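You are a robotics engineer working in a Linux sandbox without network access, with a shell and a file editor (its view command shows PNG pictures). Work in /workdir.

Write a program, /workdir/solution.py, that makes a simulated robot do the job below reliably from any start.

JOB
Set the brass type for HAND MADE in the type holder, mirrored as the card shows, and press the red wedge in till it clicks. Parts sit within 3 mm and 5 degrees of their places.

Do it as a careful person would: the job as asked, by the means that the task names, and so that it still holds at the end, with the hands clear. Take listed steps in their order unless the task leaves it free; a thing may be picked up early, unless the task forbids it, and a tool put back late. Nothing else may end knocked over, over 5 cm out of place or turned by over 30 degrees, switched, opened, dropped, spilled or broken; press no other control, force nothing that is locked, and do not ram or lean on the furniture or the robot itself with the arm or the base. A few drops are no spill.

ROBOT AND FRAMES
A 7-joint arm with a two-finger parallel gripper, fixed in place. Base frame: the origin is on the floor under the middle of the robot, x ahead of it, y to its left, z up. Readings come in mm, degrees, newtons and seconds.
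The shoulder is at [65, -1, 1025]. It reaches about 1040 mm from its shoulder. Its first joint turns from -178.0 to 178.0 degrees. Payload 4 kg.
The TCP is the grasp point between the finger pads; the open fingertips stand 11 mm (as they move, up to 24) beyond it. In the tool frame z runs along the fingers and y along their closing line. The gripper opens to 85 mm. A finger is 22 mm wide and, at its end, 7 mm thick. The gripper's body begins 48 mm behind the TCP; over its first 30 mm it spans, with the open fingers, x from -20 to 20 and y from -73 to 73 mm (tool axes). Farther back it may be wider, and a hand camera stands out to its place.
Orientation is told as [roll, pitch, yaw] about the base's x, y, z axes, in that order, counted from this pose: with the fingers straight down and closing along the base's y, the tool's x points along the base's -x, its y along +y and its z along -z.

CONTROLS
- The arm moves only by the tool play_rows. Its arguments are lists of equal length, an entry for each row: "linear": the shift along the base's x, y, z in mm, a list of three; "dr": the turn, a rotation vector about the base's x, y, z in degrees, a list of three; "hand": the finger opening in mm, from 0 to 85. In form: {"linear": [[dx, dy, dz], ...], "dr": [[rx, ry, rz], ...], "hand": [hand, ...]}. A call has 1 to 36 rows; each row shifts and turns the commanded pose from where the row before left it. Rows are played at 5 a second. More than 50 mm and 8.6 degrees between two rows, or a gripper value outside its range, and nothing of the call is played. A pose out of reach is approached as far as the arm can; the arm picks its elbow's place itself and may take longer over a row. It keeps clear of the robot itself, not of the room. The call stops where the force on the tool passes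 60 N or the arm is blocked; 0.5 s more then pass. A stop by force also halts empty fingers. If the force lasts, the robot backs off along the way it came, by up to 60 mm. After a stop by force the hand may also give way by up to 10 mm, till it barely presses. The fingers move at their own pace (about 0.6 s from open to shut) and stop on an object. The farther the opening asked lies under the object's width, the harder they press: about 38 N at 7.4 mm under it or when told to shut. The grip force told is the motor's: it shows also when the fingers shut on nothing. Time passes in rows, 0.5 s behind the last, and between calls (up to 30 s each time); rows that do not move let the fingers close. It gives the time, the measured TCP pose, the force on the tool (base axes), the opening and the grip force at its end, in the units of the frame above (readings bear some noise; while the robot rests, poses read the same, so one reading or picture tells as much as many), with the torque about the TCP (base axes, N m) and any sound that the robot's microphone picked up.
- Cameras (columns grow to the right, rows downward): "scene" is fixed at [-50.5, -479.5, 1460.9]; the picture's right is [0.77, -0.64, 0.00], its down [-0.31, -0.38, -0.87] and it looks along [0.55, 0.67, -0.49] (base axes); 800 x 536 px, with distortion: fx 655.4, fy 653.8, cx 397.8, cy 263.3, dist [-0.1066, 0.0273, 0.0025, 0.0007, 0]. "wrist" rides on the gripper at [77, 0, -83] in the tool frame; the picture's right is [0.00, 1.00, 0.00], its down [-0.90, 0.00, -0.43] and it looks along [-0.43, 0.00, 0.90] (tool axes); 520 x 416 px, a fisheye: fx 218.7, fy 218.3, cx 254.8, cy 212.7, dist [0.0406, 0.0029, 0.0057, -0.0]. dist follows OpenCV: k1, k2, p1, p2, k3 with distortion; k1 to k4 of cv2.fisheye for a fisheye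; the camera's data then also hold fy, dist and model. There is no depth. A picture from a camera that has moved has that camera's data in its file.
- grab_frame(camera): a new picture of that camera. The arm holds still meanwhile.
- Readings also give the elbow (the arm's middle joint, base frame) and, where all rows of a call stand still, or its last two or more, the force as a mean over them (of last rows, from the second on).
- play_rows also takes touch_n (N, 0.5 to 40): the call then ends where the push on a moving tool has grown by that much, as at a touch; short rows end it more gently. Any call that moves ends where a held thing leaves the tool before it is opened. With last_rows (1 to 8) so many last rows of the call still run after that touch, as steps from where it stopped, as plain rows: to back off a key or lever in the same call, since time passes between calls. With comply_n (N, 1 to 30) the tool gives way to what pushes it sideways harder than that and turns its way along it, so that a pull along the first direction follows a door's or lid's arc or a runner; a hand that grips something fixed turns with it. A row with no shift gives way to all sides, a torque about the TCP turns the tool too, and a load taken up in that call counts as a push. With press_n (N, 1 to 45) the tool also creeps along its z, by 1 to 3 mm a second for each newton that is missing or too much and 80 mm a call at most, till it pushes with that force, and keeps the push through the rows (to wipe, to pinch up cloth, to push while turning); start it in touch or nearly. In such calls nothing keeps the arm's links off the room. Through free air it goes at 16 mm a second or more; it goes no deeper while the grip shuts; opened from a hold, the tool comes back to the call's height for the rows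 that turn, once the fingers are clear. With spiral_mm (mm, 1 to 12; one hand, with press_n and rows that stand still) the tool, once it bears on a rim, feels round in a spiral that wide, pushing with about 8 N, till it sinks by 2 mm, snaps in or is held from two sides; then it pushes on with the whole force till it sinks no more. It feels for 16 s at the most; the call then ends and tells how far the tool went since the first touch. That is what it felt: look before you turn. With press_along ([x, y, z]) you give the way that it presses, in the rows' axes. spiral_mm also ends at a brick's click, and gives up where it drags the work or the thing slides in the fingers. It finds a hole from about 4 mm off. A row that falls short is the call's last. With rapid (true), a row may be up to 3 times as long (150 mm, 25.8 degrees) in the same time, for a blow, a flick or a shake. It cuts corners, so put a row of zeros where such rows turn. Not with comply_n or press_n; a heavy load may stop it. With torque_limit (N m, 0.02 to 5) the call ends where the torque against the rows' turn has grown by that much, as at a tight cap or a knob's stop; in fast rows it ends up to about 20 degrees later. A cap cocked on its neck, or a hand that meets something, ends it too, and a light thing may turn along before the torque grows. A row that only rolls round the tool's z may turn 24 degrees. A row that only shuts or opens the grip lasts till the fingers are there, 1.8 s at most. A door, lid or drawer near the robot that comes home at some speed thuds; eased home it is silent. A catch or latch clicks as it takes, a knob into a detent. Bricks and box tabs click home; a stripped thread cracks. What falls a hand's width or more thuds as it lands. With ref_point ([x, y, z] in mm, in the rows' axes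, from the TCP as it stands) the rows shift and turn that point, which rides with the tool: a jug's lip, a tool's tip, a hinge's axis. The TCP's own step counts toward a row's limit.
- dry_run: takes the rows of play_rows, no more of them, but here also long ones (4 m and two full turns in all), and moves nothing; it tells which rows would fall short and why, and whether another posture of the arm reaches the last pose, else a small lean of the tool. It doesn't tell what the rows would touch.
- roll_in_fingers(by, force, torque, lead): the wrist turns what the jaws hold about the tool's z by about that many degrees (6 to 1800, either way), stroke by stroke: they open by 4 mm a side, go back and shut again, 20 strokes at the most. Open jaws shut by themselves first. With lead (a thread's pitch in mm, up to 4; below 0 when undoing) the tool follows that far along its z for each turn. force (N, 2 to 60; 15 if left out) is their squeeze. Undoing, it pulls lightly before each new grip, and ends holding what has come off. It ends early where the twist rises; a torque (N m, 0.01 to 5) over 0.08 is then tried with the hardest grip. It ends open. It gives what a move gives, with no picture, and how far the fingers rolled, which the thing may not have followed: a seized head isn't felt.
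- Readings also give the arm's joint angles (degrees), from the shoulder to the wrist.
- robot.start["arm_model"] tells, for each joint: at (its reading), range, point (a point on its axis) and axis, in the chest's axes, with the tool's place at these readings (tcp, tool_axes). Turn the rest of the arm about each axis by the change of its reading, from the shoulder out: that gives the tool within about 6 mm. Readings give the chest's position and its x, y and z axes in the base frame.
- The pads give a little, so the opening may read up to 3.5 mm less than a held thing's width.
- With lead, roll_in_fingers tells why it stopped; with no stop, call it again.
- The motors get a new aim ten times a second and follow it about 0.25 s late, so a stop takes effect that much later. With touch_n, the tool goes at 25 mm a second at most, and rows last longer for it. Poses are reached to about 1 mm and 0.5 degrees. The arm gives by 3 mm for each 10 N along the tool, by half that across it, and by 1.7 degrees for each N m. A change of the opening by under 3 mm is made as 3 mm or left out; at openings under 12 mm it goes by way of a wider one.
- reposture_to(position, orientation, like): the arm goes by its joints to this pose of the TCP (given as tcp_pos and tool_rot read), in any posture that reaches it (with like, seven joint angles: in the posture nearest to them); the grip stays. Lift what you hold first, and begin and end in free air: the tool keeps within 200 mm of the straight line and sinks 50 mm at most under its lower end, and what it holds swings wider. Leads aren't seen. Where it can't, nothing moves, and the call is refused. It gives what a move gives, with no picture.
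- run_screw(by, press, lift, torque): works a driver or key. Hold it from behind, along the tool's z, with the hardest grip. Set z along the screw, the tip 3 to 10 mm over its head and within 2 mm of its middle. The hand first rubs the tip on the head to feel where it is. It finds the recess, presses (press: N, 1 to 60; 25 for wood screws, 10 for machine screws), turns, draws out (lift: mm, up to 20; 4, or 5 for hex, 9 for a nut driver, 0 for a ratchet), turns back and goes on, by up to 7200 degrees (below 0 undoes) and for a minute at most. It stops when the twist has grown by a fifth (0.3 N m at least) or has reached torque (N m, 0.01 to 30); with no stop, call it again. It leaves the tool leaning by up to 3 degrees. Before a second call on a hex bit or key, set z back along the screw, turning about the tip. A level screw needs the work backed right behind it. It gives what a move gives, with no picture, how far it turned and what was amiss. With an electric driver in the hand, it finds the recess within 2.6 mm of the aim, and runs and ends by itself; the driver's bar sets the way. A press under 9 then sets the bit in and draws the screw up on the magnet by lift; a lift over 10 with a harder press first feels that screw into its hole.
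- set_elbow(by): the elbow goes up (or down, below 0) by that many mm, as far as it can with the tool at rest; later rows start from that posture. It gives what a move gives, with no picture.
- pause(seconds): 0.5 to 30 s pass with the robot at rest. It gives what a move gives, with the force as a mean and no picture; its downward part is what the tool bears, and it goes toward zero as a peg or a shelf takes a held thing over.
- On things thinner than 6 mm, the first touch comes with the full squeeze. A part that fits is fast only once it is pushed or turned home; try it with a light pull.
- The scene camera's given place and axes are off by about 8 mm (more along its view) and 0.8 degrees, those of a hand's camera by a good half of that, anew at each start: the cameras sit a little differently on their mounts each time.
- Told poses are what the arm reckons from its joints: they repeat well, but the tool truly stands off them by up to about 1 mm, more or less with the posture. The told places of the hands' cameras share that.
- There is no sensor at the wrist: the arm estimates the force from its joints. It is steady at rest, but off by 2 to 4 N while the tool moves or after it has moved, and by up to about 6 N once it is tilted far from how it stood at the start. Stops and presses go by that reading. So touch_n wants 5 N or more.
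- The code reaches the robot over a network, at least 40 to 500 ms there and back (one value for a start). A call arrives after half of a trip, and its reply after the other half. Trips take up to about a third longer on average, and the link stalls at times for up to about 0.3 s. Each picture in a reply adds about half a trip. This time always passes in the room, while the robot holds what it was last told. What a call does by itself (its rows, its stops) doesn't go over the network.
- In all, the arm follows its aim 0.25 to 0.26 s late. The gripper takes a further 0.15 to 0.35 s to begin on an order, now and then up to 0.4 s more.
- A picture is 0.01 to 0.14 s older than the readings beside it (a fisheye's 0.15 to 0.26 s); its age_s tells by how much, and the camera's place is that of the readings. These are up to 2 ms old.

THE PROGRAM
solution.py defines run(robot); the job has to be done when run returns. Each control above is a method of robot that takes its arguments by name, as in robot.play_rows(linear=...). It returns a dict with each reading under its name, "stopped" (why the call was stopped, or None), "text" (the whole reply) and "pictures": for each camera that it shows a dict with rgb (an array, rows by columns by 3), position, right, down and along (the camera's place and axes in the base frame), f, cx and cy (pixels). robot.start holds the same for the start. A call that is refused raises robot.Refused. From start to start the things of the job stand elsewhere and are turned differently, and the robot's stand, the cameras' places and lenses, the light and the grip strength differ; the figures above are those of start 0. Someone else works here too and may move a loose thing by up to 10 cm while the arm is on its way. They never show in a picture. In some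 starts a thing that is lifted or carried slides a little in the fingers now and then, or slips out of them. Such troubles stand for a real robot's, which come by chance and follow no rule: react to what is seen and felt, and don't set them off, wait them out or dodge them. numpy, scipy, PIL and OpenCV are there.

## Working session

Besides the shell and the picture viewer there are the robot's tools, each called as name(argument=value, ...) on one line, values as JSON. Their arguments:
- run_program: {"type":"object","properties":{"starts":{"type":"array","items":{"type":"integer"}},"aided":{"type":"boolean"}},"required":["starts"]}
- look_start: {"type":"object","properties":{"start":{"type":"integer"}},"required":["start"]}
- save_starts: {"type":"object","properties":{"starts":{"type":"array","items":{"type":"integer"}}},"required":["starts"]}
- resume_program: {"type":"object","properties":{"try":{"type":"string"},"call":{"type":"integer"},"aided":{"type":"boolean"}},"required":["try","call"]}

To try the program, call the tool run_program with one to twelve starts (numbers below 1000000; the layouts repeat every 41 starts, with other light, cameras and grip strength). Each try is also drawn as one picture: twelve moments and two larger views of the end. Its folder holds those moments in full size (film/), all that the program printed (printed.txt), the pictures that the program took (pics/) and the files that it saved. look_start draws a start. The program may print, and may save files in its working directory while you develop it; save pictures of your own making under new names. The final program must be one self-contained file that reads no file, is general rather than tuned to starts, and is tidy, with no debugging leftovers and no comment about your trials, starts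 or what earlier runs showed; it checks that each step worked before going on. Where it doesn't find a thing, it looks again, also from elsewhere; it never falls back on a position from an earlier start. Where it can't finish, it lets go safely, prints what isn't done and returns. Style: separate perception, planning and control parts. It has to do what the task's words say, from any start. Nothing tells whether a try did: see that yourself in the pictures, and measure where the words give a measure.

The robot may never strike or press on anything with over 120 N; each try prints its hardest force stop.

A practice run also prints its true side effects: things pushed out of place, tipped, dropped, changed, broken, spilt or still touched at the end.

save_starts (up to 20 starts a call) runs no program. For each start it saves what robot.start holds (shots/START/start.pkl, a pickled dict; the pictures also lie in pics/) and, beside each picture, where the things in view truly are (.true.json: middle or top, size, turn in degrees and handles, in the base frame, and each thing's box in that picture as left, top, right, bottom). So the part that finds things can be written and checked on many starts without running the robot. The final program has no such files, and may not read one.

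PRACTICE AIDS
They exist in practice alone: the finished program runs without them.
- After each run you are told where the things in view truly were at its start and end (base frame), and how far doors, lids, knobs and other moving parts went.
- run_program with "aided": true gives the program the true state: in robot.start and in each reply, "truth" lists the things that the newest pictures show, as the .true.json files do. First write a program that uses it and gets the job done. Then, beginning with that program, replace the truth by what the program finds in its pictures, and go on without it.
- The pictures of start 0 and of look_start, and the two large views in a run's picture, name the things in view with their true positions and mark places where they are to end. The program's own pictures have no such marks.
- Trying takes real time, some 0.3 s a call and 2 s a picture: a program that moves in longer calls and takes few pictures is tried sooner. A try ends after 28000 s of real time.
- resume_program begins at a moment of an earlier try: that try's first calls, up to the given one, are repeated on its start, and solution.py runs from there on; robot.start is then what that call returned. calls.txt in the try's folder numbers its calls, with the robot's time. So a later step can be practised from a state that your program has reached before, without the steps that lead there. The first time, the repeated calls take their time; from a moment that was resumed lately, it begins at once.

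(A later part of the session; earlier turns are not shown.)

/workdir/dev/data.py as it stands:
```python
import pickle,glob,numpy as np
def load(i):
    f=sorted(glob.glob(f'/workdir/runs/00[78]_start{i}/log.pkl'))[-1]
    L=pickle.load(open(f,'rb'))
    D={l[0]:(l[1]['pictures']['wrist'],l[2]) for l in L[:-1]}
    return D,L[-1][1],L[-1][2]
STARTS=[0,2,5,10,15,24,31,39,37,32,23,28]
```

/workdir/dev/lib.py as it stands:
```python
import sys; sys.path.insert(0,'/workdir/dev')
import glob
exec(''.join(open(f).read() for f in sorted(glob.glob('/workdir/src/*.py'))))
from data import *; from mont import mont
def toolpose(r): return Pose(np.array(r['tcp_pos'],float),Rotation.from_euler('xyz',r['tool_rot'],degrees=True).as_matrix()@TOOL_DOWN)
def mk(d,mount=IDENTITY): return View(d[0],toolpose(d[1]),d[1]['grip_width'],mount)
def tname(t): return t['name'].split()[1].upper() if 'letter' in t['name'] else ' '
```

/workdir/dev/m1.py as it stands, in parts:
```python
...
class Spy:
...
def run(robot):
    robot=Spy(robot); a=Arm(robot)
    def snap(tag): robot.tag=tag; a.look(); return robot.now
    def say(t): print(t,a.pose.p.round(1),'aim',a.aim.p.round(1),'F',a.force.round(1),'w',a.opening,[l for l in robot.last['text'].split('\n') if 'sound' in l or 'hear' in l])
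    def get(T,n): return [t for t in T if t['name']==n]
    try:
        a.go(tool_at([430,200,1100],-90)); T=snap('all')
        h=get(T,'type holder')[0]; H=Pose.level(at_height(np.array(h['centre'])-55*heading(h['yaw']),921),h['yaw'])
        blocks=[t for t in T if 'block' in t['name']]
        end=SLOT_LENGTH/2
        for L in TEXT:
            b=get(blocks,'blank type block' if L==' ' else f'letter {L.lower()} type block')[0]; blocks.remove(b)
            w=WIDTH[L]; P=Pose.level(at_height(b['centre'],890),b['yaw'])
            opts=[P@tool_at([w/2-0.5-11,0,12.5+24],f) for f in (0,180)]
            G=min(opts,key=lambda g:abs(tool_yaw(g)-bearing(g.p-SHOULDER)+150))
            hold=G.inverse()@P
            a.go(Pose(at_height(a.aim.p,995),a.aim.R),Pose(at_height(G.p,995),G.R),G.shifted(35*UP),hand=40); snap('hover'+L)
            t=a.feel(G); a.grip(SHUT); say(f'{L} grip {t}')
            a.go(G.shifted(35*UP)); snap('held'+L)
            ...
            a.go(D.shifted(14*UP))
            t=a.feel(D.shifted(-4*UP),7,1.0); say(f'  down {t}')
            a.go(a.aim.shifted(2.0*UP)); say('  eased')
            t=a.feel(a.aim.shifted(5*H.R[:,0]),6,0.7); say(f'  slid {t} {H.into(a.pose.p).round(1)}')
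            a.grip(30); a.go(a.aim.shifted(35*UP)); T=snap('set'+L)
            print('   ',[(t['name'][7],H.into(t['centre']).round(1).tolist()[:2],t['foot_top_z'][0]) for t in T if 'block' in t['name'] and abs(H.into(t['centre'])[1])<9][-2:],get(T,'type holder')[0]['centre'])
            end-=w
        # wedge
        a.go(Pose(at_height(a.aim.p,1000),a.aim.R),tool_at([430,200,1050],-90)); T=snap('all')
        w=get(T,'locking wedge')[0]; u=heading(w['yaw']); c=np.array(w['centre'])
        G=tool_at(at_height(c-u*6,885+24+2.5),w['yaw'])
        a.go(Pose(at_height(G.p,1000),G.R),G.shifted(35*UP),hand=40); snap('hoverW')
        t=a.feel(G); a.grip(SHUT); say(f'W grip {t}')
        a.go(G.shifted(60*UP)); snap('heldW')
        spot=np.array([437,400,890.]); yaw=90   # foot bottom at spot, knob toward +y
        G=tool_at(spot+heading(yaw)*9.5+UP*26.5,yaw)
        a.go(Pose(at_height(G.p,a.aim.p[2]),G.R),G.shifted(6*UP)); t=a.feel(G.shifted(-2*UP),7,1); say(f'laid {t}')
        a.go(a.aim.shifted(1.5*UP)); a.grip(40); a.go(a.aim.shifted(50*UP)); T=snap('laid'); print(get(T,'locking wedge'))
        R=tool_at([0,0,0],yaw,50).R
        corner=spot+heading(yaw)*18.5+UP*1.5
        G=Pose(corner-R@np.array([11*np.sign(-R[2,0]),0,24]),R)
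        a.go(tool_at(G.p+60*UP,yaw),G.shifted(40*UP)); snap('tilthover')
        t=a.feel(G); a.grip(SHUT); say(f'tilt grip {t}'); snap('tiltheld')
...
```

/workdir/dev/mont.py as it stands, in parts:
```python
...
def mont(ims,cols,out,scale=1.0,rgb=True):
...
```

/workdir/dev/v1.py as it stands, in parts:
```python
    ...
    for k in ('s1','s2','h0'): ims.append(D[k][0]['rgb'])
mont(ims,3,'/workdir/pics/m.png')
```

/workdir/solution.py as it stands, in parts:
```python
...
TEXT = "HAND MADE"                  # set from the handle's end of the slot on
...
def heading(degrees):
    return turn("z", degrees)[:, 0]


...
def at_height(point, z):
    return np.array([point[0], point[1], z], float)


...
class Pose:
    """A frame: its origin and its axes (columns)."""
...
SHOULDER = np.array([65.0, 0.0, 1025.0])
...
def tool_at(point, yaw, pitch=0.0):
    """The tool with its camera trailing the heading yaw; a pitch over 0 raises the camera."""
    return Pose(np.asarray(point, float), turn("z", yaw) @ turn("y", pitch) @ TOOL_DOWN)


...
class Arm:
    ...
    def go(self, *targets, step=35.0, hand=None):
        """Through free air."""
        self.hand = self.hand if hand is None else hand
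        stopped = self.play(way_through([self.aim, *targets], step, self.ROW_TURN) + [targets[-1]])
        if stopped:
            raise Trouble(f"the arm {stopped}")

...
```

run_program(starts=[0], aided=true)

```text
start 0: the program crashed; ended at 40 s after 24 calls; force stops 0; side effects: none; picture: runs/009_start0/film.png
truly, at the start (base frame, mm): type holder middle [422.0, -24.0, 903.0], turned -79.0 degrees; letter h type block middle [437.0, 316.0, 902.0], turned -87.0 degrees; letter a type block middle [380.0, 424.0, 902.0], turned 94.0 degrees; letter n type block middle [493.0, 371.0, 902.0], turned -94.0 degrees; letter d type block middle [382.0, 262.0, 902.0], turned -88.0 degrees; blank type block middle [436.0, 424.0, 900.0], turned -85.0 degrees; letter m type block middle [494.0, 263.0, 902.0], turned -93.0 degrees; letter a type block middle [437.0, 370.0, 902.0], turned -86.0 degrees; letter d type block middle [492.0, 425.0, 902.0], turned 87.0 degrees; letter e type block middle [381.0, 316.0, 902.0], turned -2.0 degrees; locking wedge middle [447.0, 180.0, 893.0], turned -42.0 degrees; letter t type block middle [381.0, 370.0, 902.0], turned -93.0 degrees; type tray middle [437.0, 343.0, 889.0], turned -90.0 degrees; letter l type block middle [438.0, 262.0, 902.0], turned 92.0 degrees; letter k type block middle [493.0, 317.0, 902.0], turned -86.0 degrees
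truly, at the end (base frame, mm): type holder middle [422.0, -24.0, 903.0], turned -79.0 degrees; letter h type block middle [424.0, -38.0, 923.0], turned -79.0 degrees; letter a type block middle [408.0, 349.0, 898.0], turned 37.0 degrees; letter n type block middle [493.0, 371.0, 902.0], turned -94.0 degrees; letter d type block middle [382.0, 262.0, 902.0], turned -88.0 degrees; blank type block middle [436.0, 424.0, 900.0], turned -85.0 degrees; letter m type block middle [494.0, 263.0, 902.0], turned -93.0 degrees; letter a type block middle [437.0, 370.0, 902.0], turned -86.0 degrees; letter d type block middle [492.0, 425.0, 902.0], turned 87.0 degrees; letter e type block middle [381.0, 316.0, 902.0], turned -2.0 degrees; locking wedge middle [447.0, 180.0, 893.0], turned -42.0 degrees; letter t type block middle [381.0, 369.0, 902.0], turned -93.0 degrees; type tray middle [437.0, 343.0, 889.0], turned -90.0 degrees; letter l type block middle [438.0, 262.0, 902.0], turned 92.0 degrees; letter k type block middle [493.0, 317.0, 902.0], turned -86.0 degrees; wooden edge slicker middle [677.0, 304.0, 897.0], turned -88.0 degrees
truly, parts that move: burnisher switch turns from 0 (shut) to 50 (open) degrees: -0 at the start, -0 to -0 on the way, -0 at the end; gauge foot slides from 0 (shut) to 16 (open) mm: -0 at the start, -0 to -0 on the way, -0 at the end
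H grip False [437.  320.1 926.8] aim [436.8 320.  926.5] F [-1.7 -0.5  0.5] w 16.9 []
  down True [422.9 -30.4 947.6] aim [423.1 -29.9 947.6] F [-2.2  0.3 -0.3] w 16.9 []
  eased [423.2 -29.6 949. ] aim [423.1 -29.9 949.6] F [-4.7  0.5 -1.1] w 16.9 []
  slid False [65.1 -0.1 28.4] [423.8 -33.9 949.4] aim [424.1 -34.8 949.6] F [-5.   1.  -0.2] w 16.9 []
    [('h', [69.1, -0.7], 911.0)] [422.0, -24.0, 903.0]
A grip False [381.6 420.6 926.3] aim [380.2 420.5 926.5] F [-2.2 -0.3  1.4] w 16.9 []
Traceback (most recent call last):
  File "solution.py", line 715, in run
    a.go(Pose(at_height(G.p,985),G.R),Pose(at_height(D.p,985),D.R)); snap('over'+L)
    ~~~~^^^^^^^^^^^^^^^^^^^^^^^^^^^^^^^^^^^^^^^^^^^^^^^^^^^^^^^^^^^
  File "solution.py", line 667, in go
    raise Trouble(f"the arm {stopped}")
<run_path>.Trouble: the arm stopped in row 7: the held thing left the tool; the commanded pose is now the measured one
```

```bash
cd /workdir/dev && cat > show.py <<'E'
from lib import *
import pickle
L=pickle.load(open(f'/workdir/runs/{sys.argv[1]}/log.pkl','rb'))
print([(k,l[0]) for k,l in enumerate(L)])
ks=[int(a) for a in sys.argv[2].split(',')]
crop=len(sys.argv)>3
ims=[]
for k in ks:
    im=L[k][1]['rgb']; g=110/np.median(im[:208]); im=np.clip(im*max(g,1),0,255).astype(np.uint8)
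    im=cv2.resize(im[150:360,150:360],None,fx=2.4,fy=2.4,interpolation=cv2.INTER_CUBIC) if crop else im.copy()
    cv2.putText(im,f'{k} {L[k][0]}',(5,15),0,0.5,(0,255,255)); ims.append(im)
mont(ims,3,'/workdir/pics/m.png')
E
python show.py 009_start0 1,2,3,4,5,6 c; cat ../runs/009_start0/calls.txt | tr '\n' ';'
```

```text
[(0, 'all'), (1, 'hoverH'), (2, 'heldH'), (3, 'overH'), (4, 'setH'), (5, 'hoverA'), (6, 'heldA')]
1 3.2 s play_rows;2 3.4 s grab_frame;3 6.2 s play_rows;4 6.4 s grab_frame;5 9.0 s play_rows;6 10.7 s play_rows;7 11.8 s play_rows;8 12.0 s grab_frame;9 15.4 s play_rows;10 15.6 s grab_frame;11 16.9 s play_rows;12 21.5 s play_rows;13 22.6 s play_rows;14 24.9 s play_rows;15 26.7 s play_rows;16 27.8 s play_rows;17 27.9 s grab_frame;18 32.2 s play_rows;19 32.5 s grab_frame;20 35.0 s play_rows;21 36.8 s play_rows;22 37.9 s play_rows;23 38.1 s grab_frame;24 40.0 s play_rows;
```

View /workdir/pics/m.png

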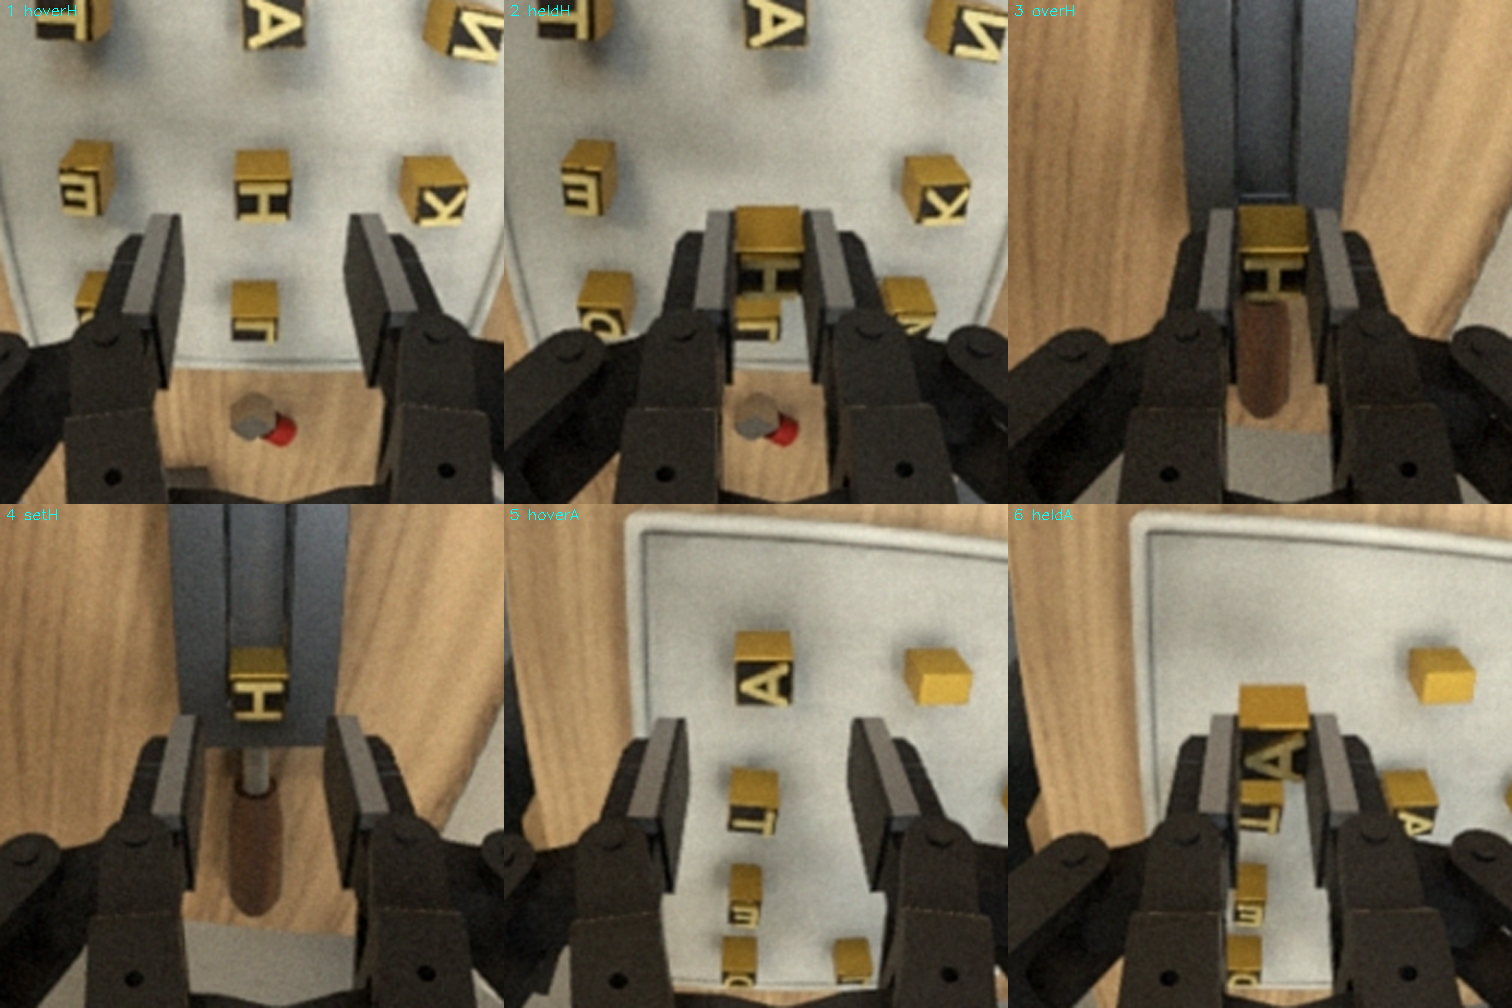

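```bash
cd /workdir && python - <<'E'
s=open('dev/m1.py').read()
s=s.replace("a.go(tool_at([430,200,1100],-90)); T=snap('all')\n        h=","""T={}
        for az in (65,30):
            a.go(tool_at(at_height(SHOULDER+450*heading(az),1130),az-110)); T.update({t['name']+str(t['centre']):t for t in snap('all')})
        T=list(T.values()); w0=get(T,'locking wedge')[0]; tray=get(T,'type tray')[0]
        h=""")
s=s.replace("tool_at([430,200,1050],-90)","tool_at(at_height(w0['centre'],1050),H.yaw)")
s=s.replace("spot=np.array([437,400,890.]); yaw=90 ","yaw=tray['yaw']+180; spot=at_height(tray['centre']+60*heading(yaw),890) ")
s=s.replace("""            a.go(Pose(at_height(G.p,985),G.R),Pose(at_height(D.p,985),D.R)); snap('over'+L)
""","""            try: a.go(Pose(at_height(G.p,985),G.R),Pose(at_height(D.p,985),D.R)); snap('over'+L)
            except Trouble as e:
                print('DROP',L,e,robot.last['text'].replace('\\n','; ')[:420]); snap('drop'); continue
""")
open('dev/m1.py','w').write(s)
E
cat src/*.py dev/m1.py > solution.py
```

```text
(no output)
```

run_program(starts=[0,2], aided=true)

```text
start 0: the program ran to its end; ended at 329 s after 206 calls; force stops 0; side effects: none; picture: runs/010_start0/film.png
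truly, at the start (base frame, mm): type holder middle [422.0, -24.0, 903.0], turned -79.0 degrees; letter h type block middle [437.0, 316.0, 902.0], turned -87.0 degrees; letter a type block middle [380.0, 424.0, 902.0], turned 94.0 degrees; letter n type block middle [493.0, 371.0, 902.0], turned -94.0 degrees; letter d type block middle [382.0, 262.0, 902.0], turned -88.0 degrees; blank type block middle [436.0, 424.0, 900.0], turned -85.0 degrees; letter m type block middle [494.0, 263.0, 902.0], turned -93.0 degrees; letter a type block middle [437.0, 370.0, 902.0], turned -86.0 degrees; letter d type block middle [492.0, 425.0, 902.0], turned 87.0 degrees; letter e type block middle [381.0, 316.0, 902.0], turned -2.0 degrees; locking wedge middle [447.0, 180.0, 893.0], turned -42.0 degrees; letter t type block middle [381.0, 370.0, 902.0], turned -93.0 degrees; type tray middle [437.0, 343.0, 889.0], turned -90.0 degrees; letter l type block middle [438.0, 262.0, 902.0], turned 92.0 degrees; letter k type block middle [493.0, 317.0, 902.0], turned -86.0 degrees
truly, at the end (base frame, mm): type holder middle [422.0, -24.0, 903.0], turned -79.0 degrees; letter h type block middle [425.0, -39.0, 923.0], turned -79.0 degrees; letter a type block middle [422.0, -23.0, 923.0], turned -79.0 degrees; letter n type block middle [418.0, -8.0, 923.0], turned -79.0 degrees; letter d type block middle [416.0, 7.0, 923.0], turned -79.0 degrees; blank type block middle [413.0, 19.0, 921.0], turned -79.0 degrees; letter m type block middle [411.0, 34.0, 923.0], turned -79.0 degrees; letter a type block middle [408.0, 51.0, 923.0], turned -79.0 degrees; letter d type block middle [404.0, 68.0, 923.0], turned -79.0 degrees; letter e type block middle [401.0, 83.0, 923.0],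 turned -79.0 degrees; locking wedge middle [437.0, 427.0, 898.0], turned 89.0 degrees; letter t type block middle [381.0, 370.0, 902.0], turned -93.0 degrees; type tray middle [437.0, 343.0, 889.0], turned -90.0 degrees; letter k type block middle [493.0, 317.0, 902.0], turned -86.0 degrees; letter l type block middle [438.0, 262.0, 902.0], turned 92.0 degrees; gauge lift key middle [697.0, 505.0, 1003.0], slid to -0.0 (shut 0.0, open 16.0)
truly, parts that move: burnisher switch turns from 0 (shut) to 50 (open) degrees: -0 at the start, -0 to -0 on the way, -0 at the end; gauge foot slides from 0 (shut) to 16 (open) mm: -0 at the start, -0 to -0 on the way, -0 at the end; gauge lift key slides from 0 (shut) to 16 (open) mm: -0 at the start, -0 to -0 on the way, -0 at the end
-2.6  1.3  1.2] w 17.2 []
[{'name': 'locking wedge', 'centre': [437.0, 427.0, 898.0], 'size': [16.0, 17.0, 31.0], 'yaw': 89.0, 'tilt': 92, 'foot_top_z': [889.0, 906.0]}]
W grip False [436.1 435.8 947.7] aim [437.  430.5 931.5] F [-2.3  1.8  1.1] w 0.0 []
  down False [435.9 434.1 956.4] aim [398.   99.7 949.5] F [-2.7  0.8  0.8] w 0.0 []
[{'name': 'locking wedge', 'centre': [437.0, 427.0, 898.0], 'size': [16.0, 17.0, 31.0], 'yaw': 89.0, 'tilt': 92, 'foot_top_z': [889.0, 906.0]}]
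press [435.9 430.6 985.5] aim [398.6  96.2 978. ] F [-1.5  1.6  1.4] w 0.0 []
press [436.  430.7 984.2] aim [398.6  96.2 977. ] F [-1.6  1.2  1.8] w 0.0 []
press [435.9 430.3 983.2] aim [398.6  96.2 976. ] F [-1.9  1.3  2. ] w 0.0 []
press [436.  430.6 982.4] aim [398.6  96.2 975. ] F [-2.6  1.3  2.7] w 0.0 []
press [435.9 430.5 981.5] aim [398.6  96.2 974. ] F [-2.9  1.7  2.5] w 0.0 []
press [436.  430.5 979.9] aim [398.6  96.2 973. ] F [-3.   2.2  2.4] w 0.0 []
press [436.2 430.2 978.9] aim [398.6  96.2 972. ] F [-2.8  2.1  2.9] w 0.0 []
press [436.2 430.5 977.8] aim [398.6  96.2 971. ] F [-2.7  2.3  2.9] w 0.0 []
press [436.2 430.5 976.5] aim [398.6  96.2 970. ] F [-2.2  2.4  2.4] w 0.0 []
press [436.2 430.3 975.7] aim [398.6  96.2 969. ] F [-2.4  2.3  2.2] w 0.0 []
press [436.1 430.5 974.7] aim [398.6  96.2 968. ] F [-2.2  2.1  1.6] w 0.0 []
press [436.2 430.3 973.6] aim [398.6  96.2 967. ] F [-1.5  2.1  1.5] w 0.0 []
press [436.  430.5 972.8] aim [398.6  96.2 966. ] F [-1.3  2.1  1.5] w 0.0 []
press [436.  430.4 971.8] aim [398.6  96.2 965. ] F [-1.3  1.4  1.7] w 0.0 []
press [436.2 430.5 970.6] aim [398.6  96.2 964. ] F [-1.2  1.5  2. ] w 0.0 []
press [436.2 430.6 969.7] aim [398.6  96.2 963. ] F [-1.5  1.6  1.9] w 0.0 []
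press [436.2 430.5 969.7] aim [398.6  96.2 962. ] F [-1.4  1.5  1.9] w 0.0 []
press [436.1 430.4 967.6] aim [398.6  96.2 961. ] F [-1.1  2.1  1.3] w 0.0 []
press [436.1 430.5 966.9] aim [398.6  96.2 960. ] F [-1.4  2.1  1.1] w 0.0 []
press [436.2 430.5 966.9] aim [398.6  96.2 959. ] F [-1.5  2.   1.1] w 0.0 []
press [436.2 430.5 965.6] aim [398.6  96.2 958. ] F [-1.7  1.7  1.1] w 0.0 []
press [436.  430.4 964. ] aim [398.6  96.2 957. ] F [-1.5  1.5  0.9] w 0.0 []
press [436.1 430.5 963.3] aim [398.6  96.2 956. ] F [-1.3  1.6  0.9] w 0.0 []
press [436.2 430.3 961.9] aim [398.6  96.2 955. ] F [-1.5  1.6  1.2] w 0.0 []
[{'name': 'locking wedge', 'centre': [437.0, 427.0, 898.0], 'size': [16.0, 17.0, 31.0], 'yaw': 89.0, 'tilt': 92, 'foot_top_z': [889.0, 906.0]}]

start 2: the program ran to its end; ended at 298 s after 206 calls; force stops 0; side effects: none; picture: runs/010_start2/film.png
truly, at the start (base frame, mm): type holder middle [415.0, 390.0, 903.0], turned -44.0 degrees; letter h type block middle [197.0, 598.0, 902.0], turned -47.0 degrees; letter a type block middle [85.0, 644.0, 902.0], turned 134.0 degrees; letter n type block middle [205.0, 675.0, 902.0], turned -54.0 degrees; letter d type block middle [189.0, 521.0, 902.0], turned -48.0 degrees; blank type block middle [127.0, 680.0, 900.0], turned -45.0 degrees; letter m type block middle [275.0, 593.0, 902.0], turned -53.0 degrees; letter a type block middle [162.0, 639.0, 902.0], turned -46.0 degrees; letter d type block middle [170.0, 717.0, 902.0], turned 127.0 degrees; letter e type block middle [154.0, 562.0, 902.0], turned 38.0 degrees; locking wedge middle [374.0, 323.0, 893.0], turned -16.0 degrees; letter l type block middle [232.0, 557.0, 902.0], turned 132.0 degrees; setting card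 middle [493.0, 465.0, 945.0], turned -45.0 degrees; letter t type block middle [119.0, 603.0, 902.0], turned -53.0 degrees; letter k type block middle [240.0, 634.0, 902.0], turned -46.0 degrees; type tray middle [180.0, 619.0, 889.0], turned -50.0 degrees
truly, at the end (base frame, mm): type holder middle [415.0, 390.0, 903.0], turned -44.0 degrees; letter h type block middle [425.0, 380.0, 923.0], turned -44.0 degrees; letter a type block middle [414.0, 391.0, 923.0], turned -44.0 degrees; letter n type block middle [205.0, 675.0, 902.0], turned -54.0 degrees; letter d type block middle [189.0, 521.0, 902.0], turned -48.0 degrees; blank type block middle [127.0, 680.0, 900.0], turned -45.0 degrees; letter m type block middle [275.0, 593.0, 902.0], turned -53.0 degrees; letter a type block middle [162.0, 639.0, 902.0], turned -46.0 degrees; letter d type block middle [172.0, 686.0, 902.0], turned 127.0 degrees; letter e type block middle [154.0, 562.0, 902.0], turned 38.0 degrees; locking wedge middle [374.0, 323.0, 893.0], turned -16.0 degrees; setting card middle [493.0, 465.0, 945.0], turned -45.0 degrees; letter l type block middle [232.0, 557.0, 902.0], turned 132.0 degrees; letter k type block middle [240.0, 634.0, 902.0], turned -46.0 degrees; luggage tag blank middle [463.0, 647.0, 887.0], turned 47.0 degrees; type tray middle [180.0, 619.0, 889.0], turned -50.0 degrees
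truly, parts that move: burnisher switch turns from 0 (shut) to 50 (open) degrees: -0 at the start, -0 to -0 on the way, -0 at the end
 0.0 []
[{'name': 'locking wedge', 'centre': [374.0, 323.0, 893.0], 'size': [16.0, 17.0, 31.0], 'yaw': -16.0, 'tilt': 92, 'foot_top_z': [885.0, 901.0]}]
W grip False [406.1 347.8 980.7] aim [371.8 325.7 931.5] F [0.8 0.4 0.1] w 0.0 []
  down False [358.5 500.  998.3] aim [324.4 477.5 949.5] F [0.  0.2 0.2] w 0.0 []
[{'name': 'locking wedge', 'centre': [374.0, 323.0, 893.0], 'size': [16.0, 17.0, 31.0], 'yaw': -16.0, 'tilt': 92, 'foot_top_z': [885.0, 901.0]}]
press [ 361.   497.6 1026.8] aim [326.9 475.1 978. ] F [ 1.   0.  -1.3] w 0.0 []
press [ 360.9  497.5 1025.8] aim [326.9 475.1 977. ] F [ 0.8 -0.2 -0.3] w 0.0 []
press [ 361.   497.3 1024.8] aim [326.9 475.1 976. ] F [ 1.   1.3 -0.3] w 0.0 []
press [ 360.9  497.6 1023.8] aim [326.9 475.1 975. ] F [1.  1.8 0.3] w 0.0 []
press [ 361.   497.6 1023.8] aim [326.9 475.1 974. ] F [1.  1.7 0.3] w 0.0 []
press [ 360.8  497.5 1022.5] aim [326.9 475.1 973. ] F [0.6 2.1 0.1] w 0.0 []
press [ 360.8  497.6 1021.3] aim [326.9 475.1 972. ] F [0.5 0.9 0.8] w 0.0 []
press [ 361.1  497.5 1020.1] aim [326.9 475.1 971. ] F [0.  0.8 1.2] w 0.0 []
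press [ 361.   497.5 1018.9] aim [326.9 475.1 970. ] F [0.4 0.6 0.4] w 0.0 []
press [ 360.9  497.5 1017.9] aim [326.9 475.1 969. ] F [0.6 0.3 0.7] w 0.0 []
press [ 361.   497.6 1016.9] aim [326.9 475.1 968. ] F [-0.8  1.3  0.8] w 0.0 []
press [ 360.9  497.4 1015.8] aim [326.9 475.1 967. ] F [0.3 1.  0.8] w 0.0 []
press [ 361.2  497.6 1014.8] aim [326.9 475.1 966. ] F [ 0.2  0.  -0.2] w 0.0 []
press [ 361.2  497.6 1013.5] aim [326.9 475.1 965. ] F [-0.2  0.3  0.2] w 0.0 []
press [ 361.1  497.4 1012.7] aim [326.9 475.1 964. ] F [ 0.3  0.3 -0.1] w 0.0 []
press [ 361.   497.5 1012.5] aim [326.9 475.1 963. ] F [0.3 0.2 0. ] w 0.0 []
press [ 360.9  497.3 1011.6] aim [326.9 475.1 962. ] F [0.  0.8 1.1] w 0.0 []
press [ 360.9  497.5 1010.5] aim [326.9 475.1 961. ] F [1.3 0.1 0.5] w 0.0 []
press [ 361.   497.5 1009.5] aim [326.9 475.1 960. ] F [0.9 0.5 0.5] w 0.0 []
press [ 360.8  497.5 1008.4] aim [326.9 475.1 959. ] F [0.9 1.  1.8] w 0.0 []
press [ 360.9  497.6 1007.2] aim [326.9 475.1 958. ] F [0.6 1.1 1.7] w 0.0 []
press [ 360.8  497.6 1006. ] aim [326.9 475.1 957. ] F [1.5 1.  0.3] w 0.0 []
press [ 360.9  497.5 1005. ] aim [326.9 475.1 956. ] F [0.5 0.7 0.9] w 0.0 []
press [ 361.1  497.5 1004. ] aim [326.9 475.1 955. ] F [0.1 1.  0.7] w 0.0 []
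[{'name': 'locking wedge', 'centre': [374.0, 323.0, 893.0], 'size': [16.0, 17.0, 31.0], 'yaw': -16.0, 'tilt': 92, 'foot_top_z': [885.0, 901.0]}]
```

```bash
cd /workdir && grep -v '^press' runs/010_start0/printed.txt | cut -c1-210; echo; grep -v '^press' runs/010_start2/printed.txt | cut -c1-200 | head -24
```

```text
H grip False [436.  319.7 926.2] aim [436.8 320.  926.5] F [-2.2  0.2  0.7] w 16.9 []
  down True [423.3 -30.4 949.4] aim [423.1 -29.9 949.4] F [-2.1 -0.7  0.3] w 16.9 []
  eased [423.  -29.7 951.1] aim [423.1 -29.9 951.4] F [-2.5 -0.7  0.1] w 16.9 []
  slid False [65.2 -0.4 29.9] [423.6 -34.1 950.9] aim [424.1 -34.8 951.4] F [-2.1 -0.1 -0.3] w 16.9 []
    [('h', [69.1, -0.7], 911.0)] [422.0, -24.0, 903.0]
A grip False [381.  420.5 926.3] aim [380.2 420.5 926.5] F [-2.2  0.2  0.4] w 16.9 []
  down True [419.8 -15.  950.1] aim [420.3 -15.2 950.1] F [-1.9  0.   0.4] w 16.9 []
  eased [419.9 -15.  951.9] aim [420.3 -15.2 952.1] F [-1.1  1.3 -0.1] w 16.9 []
  slid False [50.9 -0.5 31.2] [420.7 -20.1 952.2] aim [421.2 -20.1 952.1] F [-1.5  0.9  0.9] w 16.9 []
    [('h', [69.3, 0.3], 911.0), ('a', [53.0, 0.4], 911.0)] [422.0, -24.0, 903.0]
N grip False [492.4 375.2 926.1] aim [493.3 375.  926.5] F [-2.4 -0.  -0.7] w 16.9 []
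  down False [4.166e+02 8.000e-01 9.471e+02] aim [4.172e+02 5.000e-01 9.445e+02] F [-1.4  0.3  5.8] w 16.9 []
  eased [4.166e+02 8.000e-01 9.471e+02] aim [4.172e+02 5.000e-01 9.465e+02] F [-1.9  1.2  4. ] w 16.9 []
  slid False [33.7 -0.4 26.1] [417.5  -3.2 947.1] aim [418.2  -4.4 946.5] F [-1.4  2.   4.6] w 16.9 []
    [('a', [54.0, 0.2], 911.0), ('n', [38.5, -0.9], 911.0)] [422.0, -24.0, 903.0]
D grip False [381.1 266.3 926.4] aim [381.9 266.  926.5] F [-2.4  0.7  0.7] w 16.9 []
  down True [414.   16.  947.4] aim [414.4  15.3 947.4] F [-2.2  0.5  0.2] w 16.9 []
  eased [413.9  16.3 949.4] aim [414.4  15.3 949.4] F [-1.7  1.  -0.4] w 16.9 []
  slid False [18.8 -0.2 28. ] [414.9  11.5 949. ] aim [415.3  10.4 949.4] F [-2.6  3.1 -0.1] w 16.9 []
    [('n', [38.5, -0.9], 911.0), ('d', [23.4, 0.0], 911.0)] [422.0, -24.0, 903.0]
  grip False [435.5 431.7 926.9] aim [435.5 430.  926.5] F [-1.5 -0.3  1.4] w 16.9 []
  down True [411.   31.6 947.7] aim [411.5  30.  947.7] F [-2.8  0.7  0.8] w 16.9 []
  eased [411.2  31.6 949.6] aim [411.5  30.  949.7] F [-2.8  0.9  0.4] w 16.9 []
  slid False [ 2.9 -0.2 28.9] [411.9  27.1 949.9] aim [412.5  25.1 949.7] F [-3.1  1.   0.5] w 16.9 []
    [('d', [23.4, 0.0], 911.0), ('y', [10.1, -0.4], 911.0)] [422.0, -24.0, 903.0]
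M grip False [493.8 267.5 926.4] aim [494.1 265.5 926.5] F [-2.3  0.8  0.8] w 16.9 []
  down True [408.9  42.8 947.4] aim [409.4  40.8 947.4] F [-1.2  0.9  1.9] w 16.9 []
  eased [409.1  42.8 949.1] aim [409.4  40.8 949.4] F [-0.8  0.4  0.4] w 16.9 []
  slid False [-8.8  0.1 27.9] [409.9  38.6 948.9] aim [410.4  35.9 949.4] F [-1.4  2.7  1.1] w 16.9 []
    [('y', [11.1, -0.6], 911.0), ('m', [-4.0, 0.3], 911.0)] [422.0, -24.0, 903.0]
A grip False [435.7 376.1 926.5] aim [436.8 373.5 926.5] F [-2.1  1.3  0.5] w 16.9 []
  down True [405.2  61.1 947.4] aim [406.   58.5 947.4] F [-0.8  1.1  0. ] w 16.9 []
  eased [405.4  61.3 949.4] aim [406.   58.5 949.4] F [-1.7  1.7 -1.2] w 16.9 []
  slid False [-27.   -0.4  27.7] [406.   56.4 948.7] aim [406.9  53.5 949.4] F [-2.   1.4 -0.9] w 16.9 []
    [('m', [-4.0, 0.3], 911.0), ('a', [-21.3, 0.6], 911.0)] [422.0, -24.0, 903.0]
D grip False [490.4 423.6 925.7] aim [491.8 421.  926.5] F [-0.8  0.5  1.9] w 16.9 []
  down False [402.5  77.  947. ] aim [402.9  74.2 944.5] F [-3.2 -0.5  6.5] w 16.9 []
  eased [402.5  77.  947. ] aim [402.9  74.2 946.5] F [-2.8 -0.4  4.3] w 16.9 []
  slid False [-43.7   0.   25.7] [403.2  72.9 946.7] aim [403.9  69.3 946.5] F [-2.2  0.9  1.3] w 16.9 []
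    [('a', [-21.3, 0.6], 911.0), ('d', [-42.9, -0.3], 911.0)] [422.0, -24.0, 903.0]
E grip False [375.3 319.3 926. ] aim [376.  316.2 926.5] F [-0.5  0.6  1.2] w 16.9 []
  down True [399.4  92.2 947. ] aim [400.1  88.9 947. ] F [-1.   1.1  0.9] w 16.9 []
  eased [399.5  92.1 949.1] aim [400.1  88.9 949. ] F [-0.6  1.2 -0.2] w 16.9 []
  slid False [-58.8  -0.1  27.5] [400.2  87.7 948.5] aim [401.  84. 949.] F [-0.4  1.2 -0.3] w 16.9 []
    [('d', [-38.7, -0.1], 911.0), ('e', [-54.0, -0.2], 911.0)] [422.0, -24.0, 903.0]
W grip False [441.5 188.7 911.9] aim [442.5 184.  911.5] F [-1.9  1.3 -0.5] w 17.2 []
laid True [435.6 417.3 920. ] aim [435.6 417.3 920. ] F [-2.7  0.   2.1] w 16.9 []
[{'name': 'locking wedge', 'centre': [436.0, 427.0, 898.0], 'size': [16.0, 17.0, 31.0], 'yaw': 91.0, 'tilt': 92, 'foot_top_z': [889.0, 906.0]}]
tilt grip False [437.  432.8 923.9] aim [437.  432.8 915.4] F [-2.4  0.8  1.2] w 17.2 []
[{'name': 'locking wedge', 'centre': [437.0, 426.0, 945.0], 'size': [16.0, 17.0, 31.0], 'yaw': 81.0, 'tilt': 92, 'foot_top_z': [937.0, 954.0]}]
stood False [437.         421.38332795 919.19061617] [436.6 432.4 963.5] aim [437.  421.4 916.2] F [-2.6  1.3  1.2] w 17.2 []
[{'name': 'locking wedge', 'centre': [437.0, 427.0, 898.0], 'size': [16.0, 17.0, 31.0], 'yaw': 89.0, 'tilt': 92, 'foot_top_z': [889.0, 906.0]}]
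W grip False [436.1 435.8 947.7] aim [437.  430.5 931.5] F [-2.3  1.8  1.1] w 0.0 []
  down False [435.9 434.1 956.4] aim [398.   99.7 949.5] F [-2.7  0.8  0.8] w 0.0 []
[{'name': 'locking wedge', 'centre': [437.0, 427.0, 898.0], 'size': [16.0, 17.0, 31.0], 'yaw': 89.0, 'tilt': 92, 'foot_top_z': [889.0, 906.0]}]
[{'name': 'locking wedge', 'centre': [437.0, 427.0, 898.0], 'size': [16.0, 17.0, 31.0], 'yaw': 89.0, 'tilt': 92, 'foot_top_z': [889.0, 906.0]}]

H grip False [194.1 601.4 926.4] aim [194.3 600.9 926.5] F [-0.  -0.1 -0.3] w 16.7 []
  down False [419.  386.5 947.4] aim [419.3 385.8 944.5] F [-0.4 -0.8  4.1] w 16.7 []
  eased [419.  386.5 947.4] aim [419.3 385.8 946.5] F [0.3 0.1 1.5] w 16.7 []
  slid False [64.6  0.3 26.4] [422.1 383.5 947.4] aim [422.9 382.4 946.5] F [-0.9  1.6  1.2] w 16.7 []
    [('a', [-300.0, 3.4], 890.0), ('l', [-192.6, -7.0], 890.0)] [415.0, 390.0, 903.0]
A grip False [ 86.9 641.4 926.5] aim [ 87.4 641.5 926.5] F [ 0.5 -0.4  0. ] w 16.7 []
  down False [408.8 395.5 947.4] aim [408.5 396.3 944.5] F [ 0.3 -1.3  4.1] w 16.7 []
  eased [408.9 395.5 947.5] aim [408.5 396.3 946.5] F [ 1.1 -0.5  1.3] w 16.7 []
  slid False [50.6  0.2 26.4] [412.  393.2 947.4] aim [412.1 392.8 946.5] F [-0.3  0.2  0.9] w 16.7 []
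    [('a', [-300.0, 3.4], 890.0), ('l', [-192.6, -7.0], 890.0)] [415.0, 390.0, 903.0]
N grip False [210.8 665.1 959.1] aim [202.6 678.2 926.5] F [ 0.3  0.1 -0.1] w 0.0 []
  down False [211.  664.  957.6] aim [397.  407.4 944.5] F [ 0.6 -1.2 -1.2] w 0.0 []
  eased [211.5 664.2 959.7] aim [397.  407.4 946.5] F [ 1.2 -0.3  0.6] w 0.0 []
  slid False [-277.8   55.9   38.5] [214.5 661.4 959.5] aim [400.6 403.9 946.5] F [ 0.3  0.3 -0.4] w 0.0 []
    [('a', [-300.0, 3.4], 890.0), ('l', [-192.6, -7.0], 890.0)] [415.0, 390.0, 903.0]
D grip False [214.4 660.2 972.7] aim [186.3 524.  926.5] F [-0.4  0.3  1. ] w 0.0 []
  down False [214.3 659.5 971.6] aim [386.2 417.8 944.5] F [0.  0.3 0.4] w 0.0 []
  eased [214.5 659.4 973. ] aim [386.2 417.8 946.5] F [0.6 0.9 0.8] w 0.0 []
  slid False [-272.6   54.7   52.3] [217.3 656.9 973.3] aim [389.8 414.3 946.5] F [-0.2  2.2  0.6] w 0.0 []
    [('a', [-300.0, 3.4], 890.0), ('l', [-192.6, -7.0], 890.0)] [415.0, 390.0, 903.0]
  grip False [214.6 656.6 985.5] aim [122.8 684.2 926.5] F [0.2 0.6 1.2] w 0.0 []
  down False [214.8 656.3 982.3] aim [375.4 428.2 944.5] F [ 0.5 -0.4 -0.3] w 0.0 []
  eased [215.  655.8 984.6] aim [375.4 428.2 946.5] F [ 1.4 -0.2  1.2] w 0.0 []
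  slid False [-269.4   52.1   63.9] [217.8 652.8 984.9] aim [379.  424.7 946.5] F [1.  0.9 0.8] w 0.0 []
```

```bash
cd /workdir && cat > dev/spy.py <<'E'


import pickle, sys as _sys
LOG=[]
class Spy:
    def __init__(s,r):
        s.r=r; s.start=r.start; s.Refused=r.Refused; s.last=r.start; s.now=None; s.up(r.start); s.tag=''; s.n=0; s.f=open('trace.txt','w')
    def up(s,x):
        if 'truth' in x: s.now=x['truth']
    def __getattr__(s,n):
        def f(**k):
            fr=_sys._getframe(1); who=[]
            while fr and len(who)<5 and fr.f_code.co_name!='run': who.append(fr.f_code.co_name); fr=fr.f_back
            x=getattr(s.r,n)(**k); s.up(x); s.n+=1
            if n=='grab_frame':
                LOG.append((f'c{s.n} '+(s.tag or '<'.join(who[1:3])),x['pictures']['wrist'],s.last,x.get('truth')))
                s.f.write(f'{s.n} picture {len(LOG)-1} {"<".join(who)}\n')
            else:
                if 'tcp_pos' in x: s.last=x
                o={a:b for a,b in k.items() if a not in('linear','dr','hand')}
                if 'linear' in k: o=f"n{len(k['linear'])} d{np.sum(k['linear'],0).round(1)} r{np.sum(k['dr'],0).round(0)} h{k['hand'][-1]:.0f} {o}"
                t='; '.join(l for l in x['text'].split('\n') if not l.startswith(('chest','elbow','truth','joints allow')))
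                s.f.write(f'{s.n} {n} {"<".join(who[1:])} {o} | {t}\n')
            s.f.flush()
            return x
        return f
E
python - <<'E'
s=open('/workdir/dev/m1.py').read()
s=s[s.index('def run'):]
open('/workdir/dev/m1.py','w').write(s.replace("for L in TEXT:","for L in TEXT[:3]:").replace("        # wedge\n","        return\n"))
E
cat src/*.py dev/spy.py dev/m1.py > solution.py
```

```text
(no output)
```

run_program(starts=[2], aided=true)

```text
start 2: the program ran to its end; ended at 83 s after 49 calls; force stops 0; side effects: none; picture: runs/011_start2/film.png
truly, at the start (base frame, mm): type holder middle [415.0, 390.0, 903.0], turned -44.0 degrees; letter h type block middle [197.0, 598.0, 902.0], turned -47.0 degrees; letter a type block middle [85.0, 644.0, 902.0], turned 134.0 degrees; letter n type block middle [205.0, 675.0, 902.0], turned -54.0 degrees; letter d type block middle [189.0, 521.0, 902.0], turned -48.0 degrees; blank type block middle [127.0, 680.0, 900.0], turned -45.0 degrees; letter m type block middle [275.0, 593.0, 902.0], turned -53.0 degrees; letter a type block middle [162.0, 639.0, 902.0], turned -46.0 degrees; letter d type block middle [170.0, 717.0, 902.0], turned 127.0 degrees; letter e type block middle [154.0, 562.0, 902.0], turned 38.0 degrees; locking wedge middle [374.0, 323.0, 893.0], turned -16.0 degrees; letter l type block middle [232.0, 557.0, 902.0], turned 132.0 degrees; setting card middle [493.0, 465.0, 945.0], turned -45.0 degrees; letter t type block middle [119.0, 603.0, 902.0], turned -53.0 degrees; letter k type block middle [240.0, 634.0, 902.0], turned -46.0 degrees; type tray middle [180.0, 619.0, 889.0], turned -50.0 degrees
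truly, at the end (base frame, mm): type holder middle [415.0, 390.0, 903.0], turned -44.0 degrees; letter h type block middle [425.0, 380.0, 923.0], turned -44.0 degrees; letter a type block middle [414.0, 391.0, 923.0], turned -44.0 degrees; letter n type block middle [205.0, 675.0, 902.0], turned -54.0 degrees; letter d type block middle [189.0, 521.0, 902.0], turned -48.0 degrees; blank type block middle [127.0, 680.0, 900.0], turned -45.0 degrees; letter m type block middle [275.0, 593.0, 902.0], turned -53.0 degrees; letter a type block middle [162.0, 639.0, 902.0], turned -46.0 degrees; letter d type block middle [170.0, 717.0, 902.0], turned 127.0 degrees; letter e type block middle [154.0, 562.0, 902.0], turned 38.0 degrees; locking wedge middle [374.0, 323.0, 893.0], turned -16.0 degrees; letter k type block middle [240.0, 634.0, 902.0], turned -46.0 degrees; type tray middle [180.0, 619.0, 889.0], turned -50.0 degrees; letter l type block middle [232.0, 557.0, 902.0], turned 132.0 degrees; letter t type block middle [119.0, 603.0, 902.0], turned -53.0 degrees; wooden edge slicker middle [334.0, 765.0, 897.0], turned -43.0 degrees
truly, parts that move: burnisher switch turns from 0 (shut) to 50 (open) degrees: -0 at the start, -0 to -0 on the way, -0 at the end
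H grip False [194.8 601.3 926.5] aim [194.3 600.9 926.5] F [-0.2  1.5 -0.2] w 16.7 []
  down True [419.1 386.  952.4] aim [419.3 385.8 952.4] F [ 0.2 -0.7 -0.4] w 16.7 []
  eased [419.1 386.1 954.6] aim [419.3 385.8 954.4] F [ 0.7  1.4 -0.1] w 16.7 []
  slid False [65.   0.2 33.7] [422.4 383.2 954.7] aim [422.9 382.4 954.4] F [-1.7  1.1 -0.2] w 16.7 []
    [('a', [-300.0, 3.4], 890.0), ('l', [-192.6, -7.0], 890.0)] [415.0, 390.0, 903.0]
A grip False [ 87.3 641.5 926.5] aim [ 87.4 641.5 926.5] F [ 0.6 -0.1 -0.6] w 16.7 []
  down False [409.  395.5 947.5] aim [408.5 396.3 944.5] F [ 0.4 -1.3  4.4] w 16.7 []
  eased [409.1 395.6 947.5] aim [408.5 396.3 946.5] F [ 1.  -0.6  1.9] w 16.7 []
  slid False [50.8  0.2 26.5] [412.1 393.1 947.5] aim [412.1 392.8 946.5] F [-1.3  0.4  1.9] w 16.7 []
    [('a', [-300.0, 3.4], 890.0), ('l', [-192.6, -7.0], 890.0)] [415.0, 390.0, 903.0]
N grip False [211.1 665.2 959.1] aim [202.6 678.2 926.5] F [-0.5  0.6 -0.1] w 0.0 []
  down False [210.9 664.2 957.5] aim [397.  407.4 944.5] F [0.5 0.5 1.5] w 0.0 []
  eased [211.  664.5 959.6] aim [397.  407.4 946.5] F [0.8 0.7 0.6] w 0.0 []
  slid False [-277.9   56.1   39.1] [214.5 661.6 960.1] aim [400.6 403.9 946.5] F [ 0.  -0.8 -0.4] w 0.0 []
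    [('a', [-300.0, 3.4], 890.0), ('l', [-192.6, -7.0], 890.0)] [415.0, 390.0, 903.0]
```

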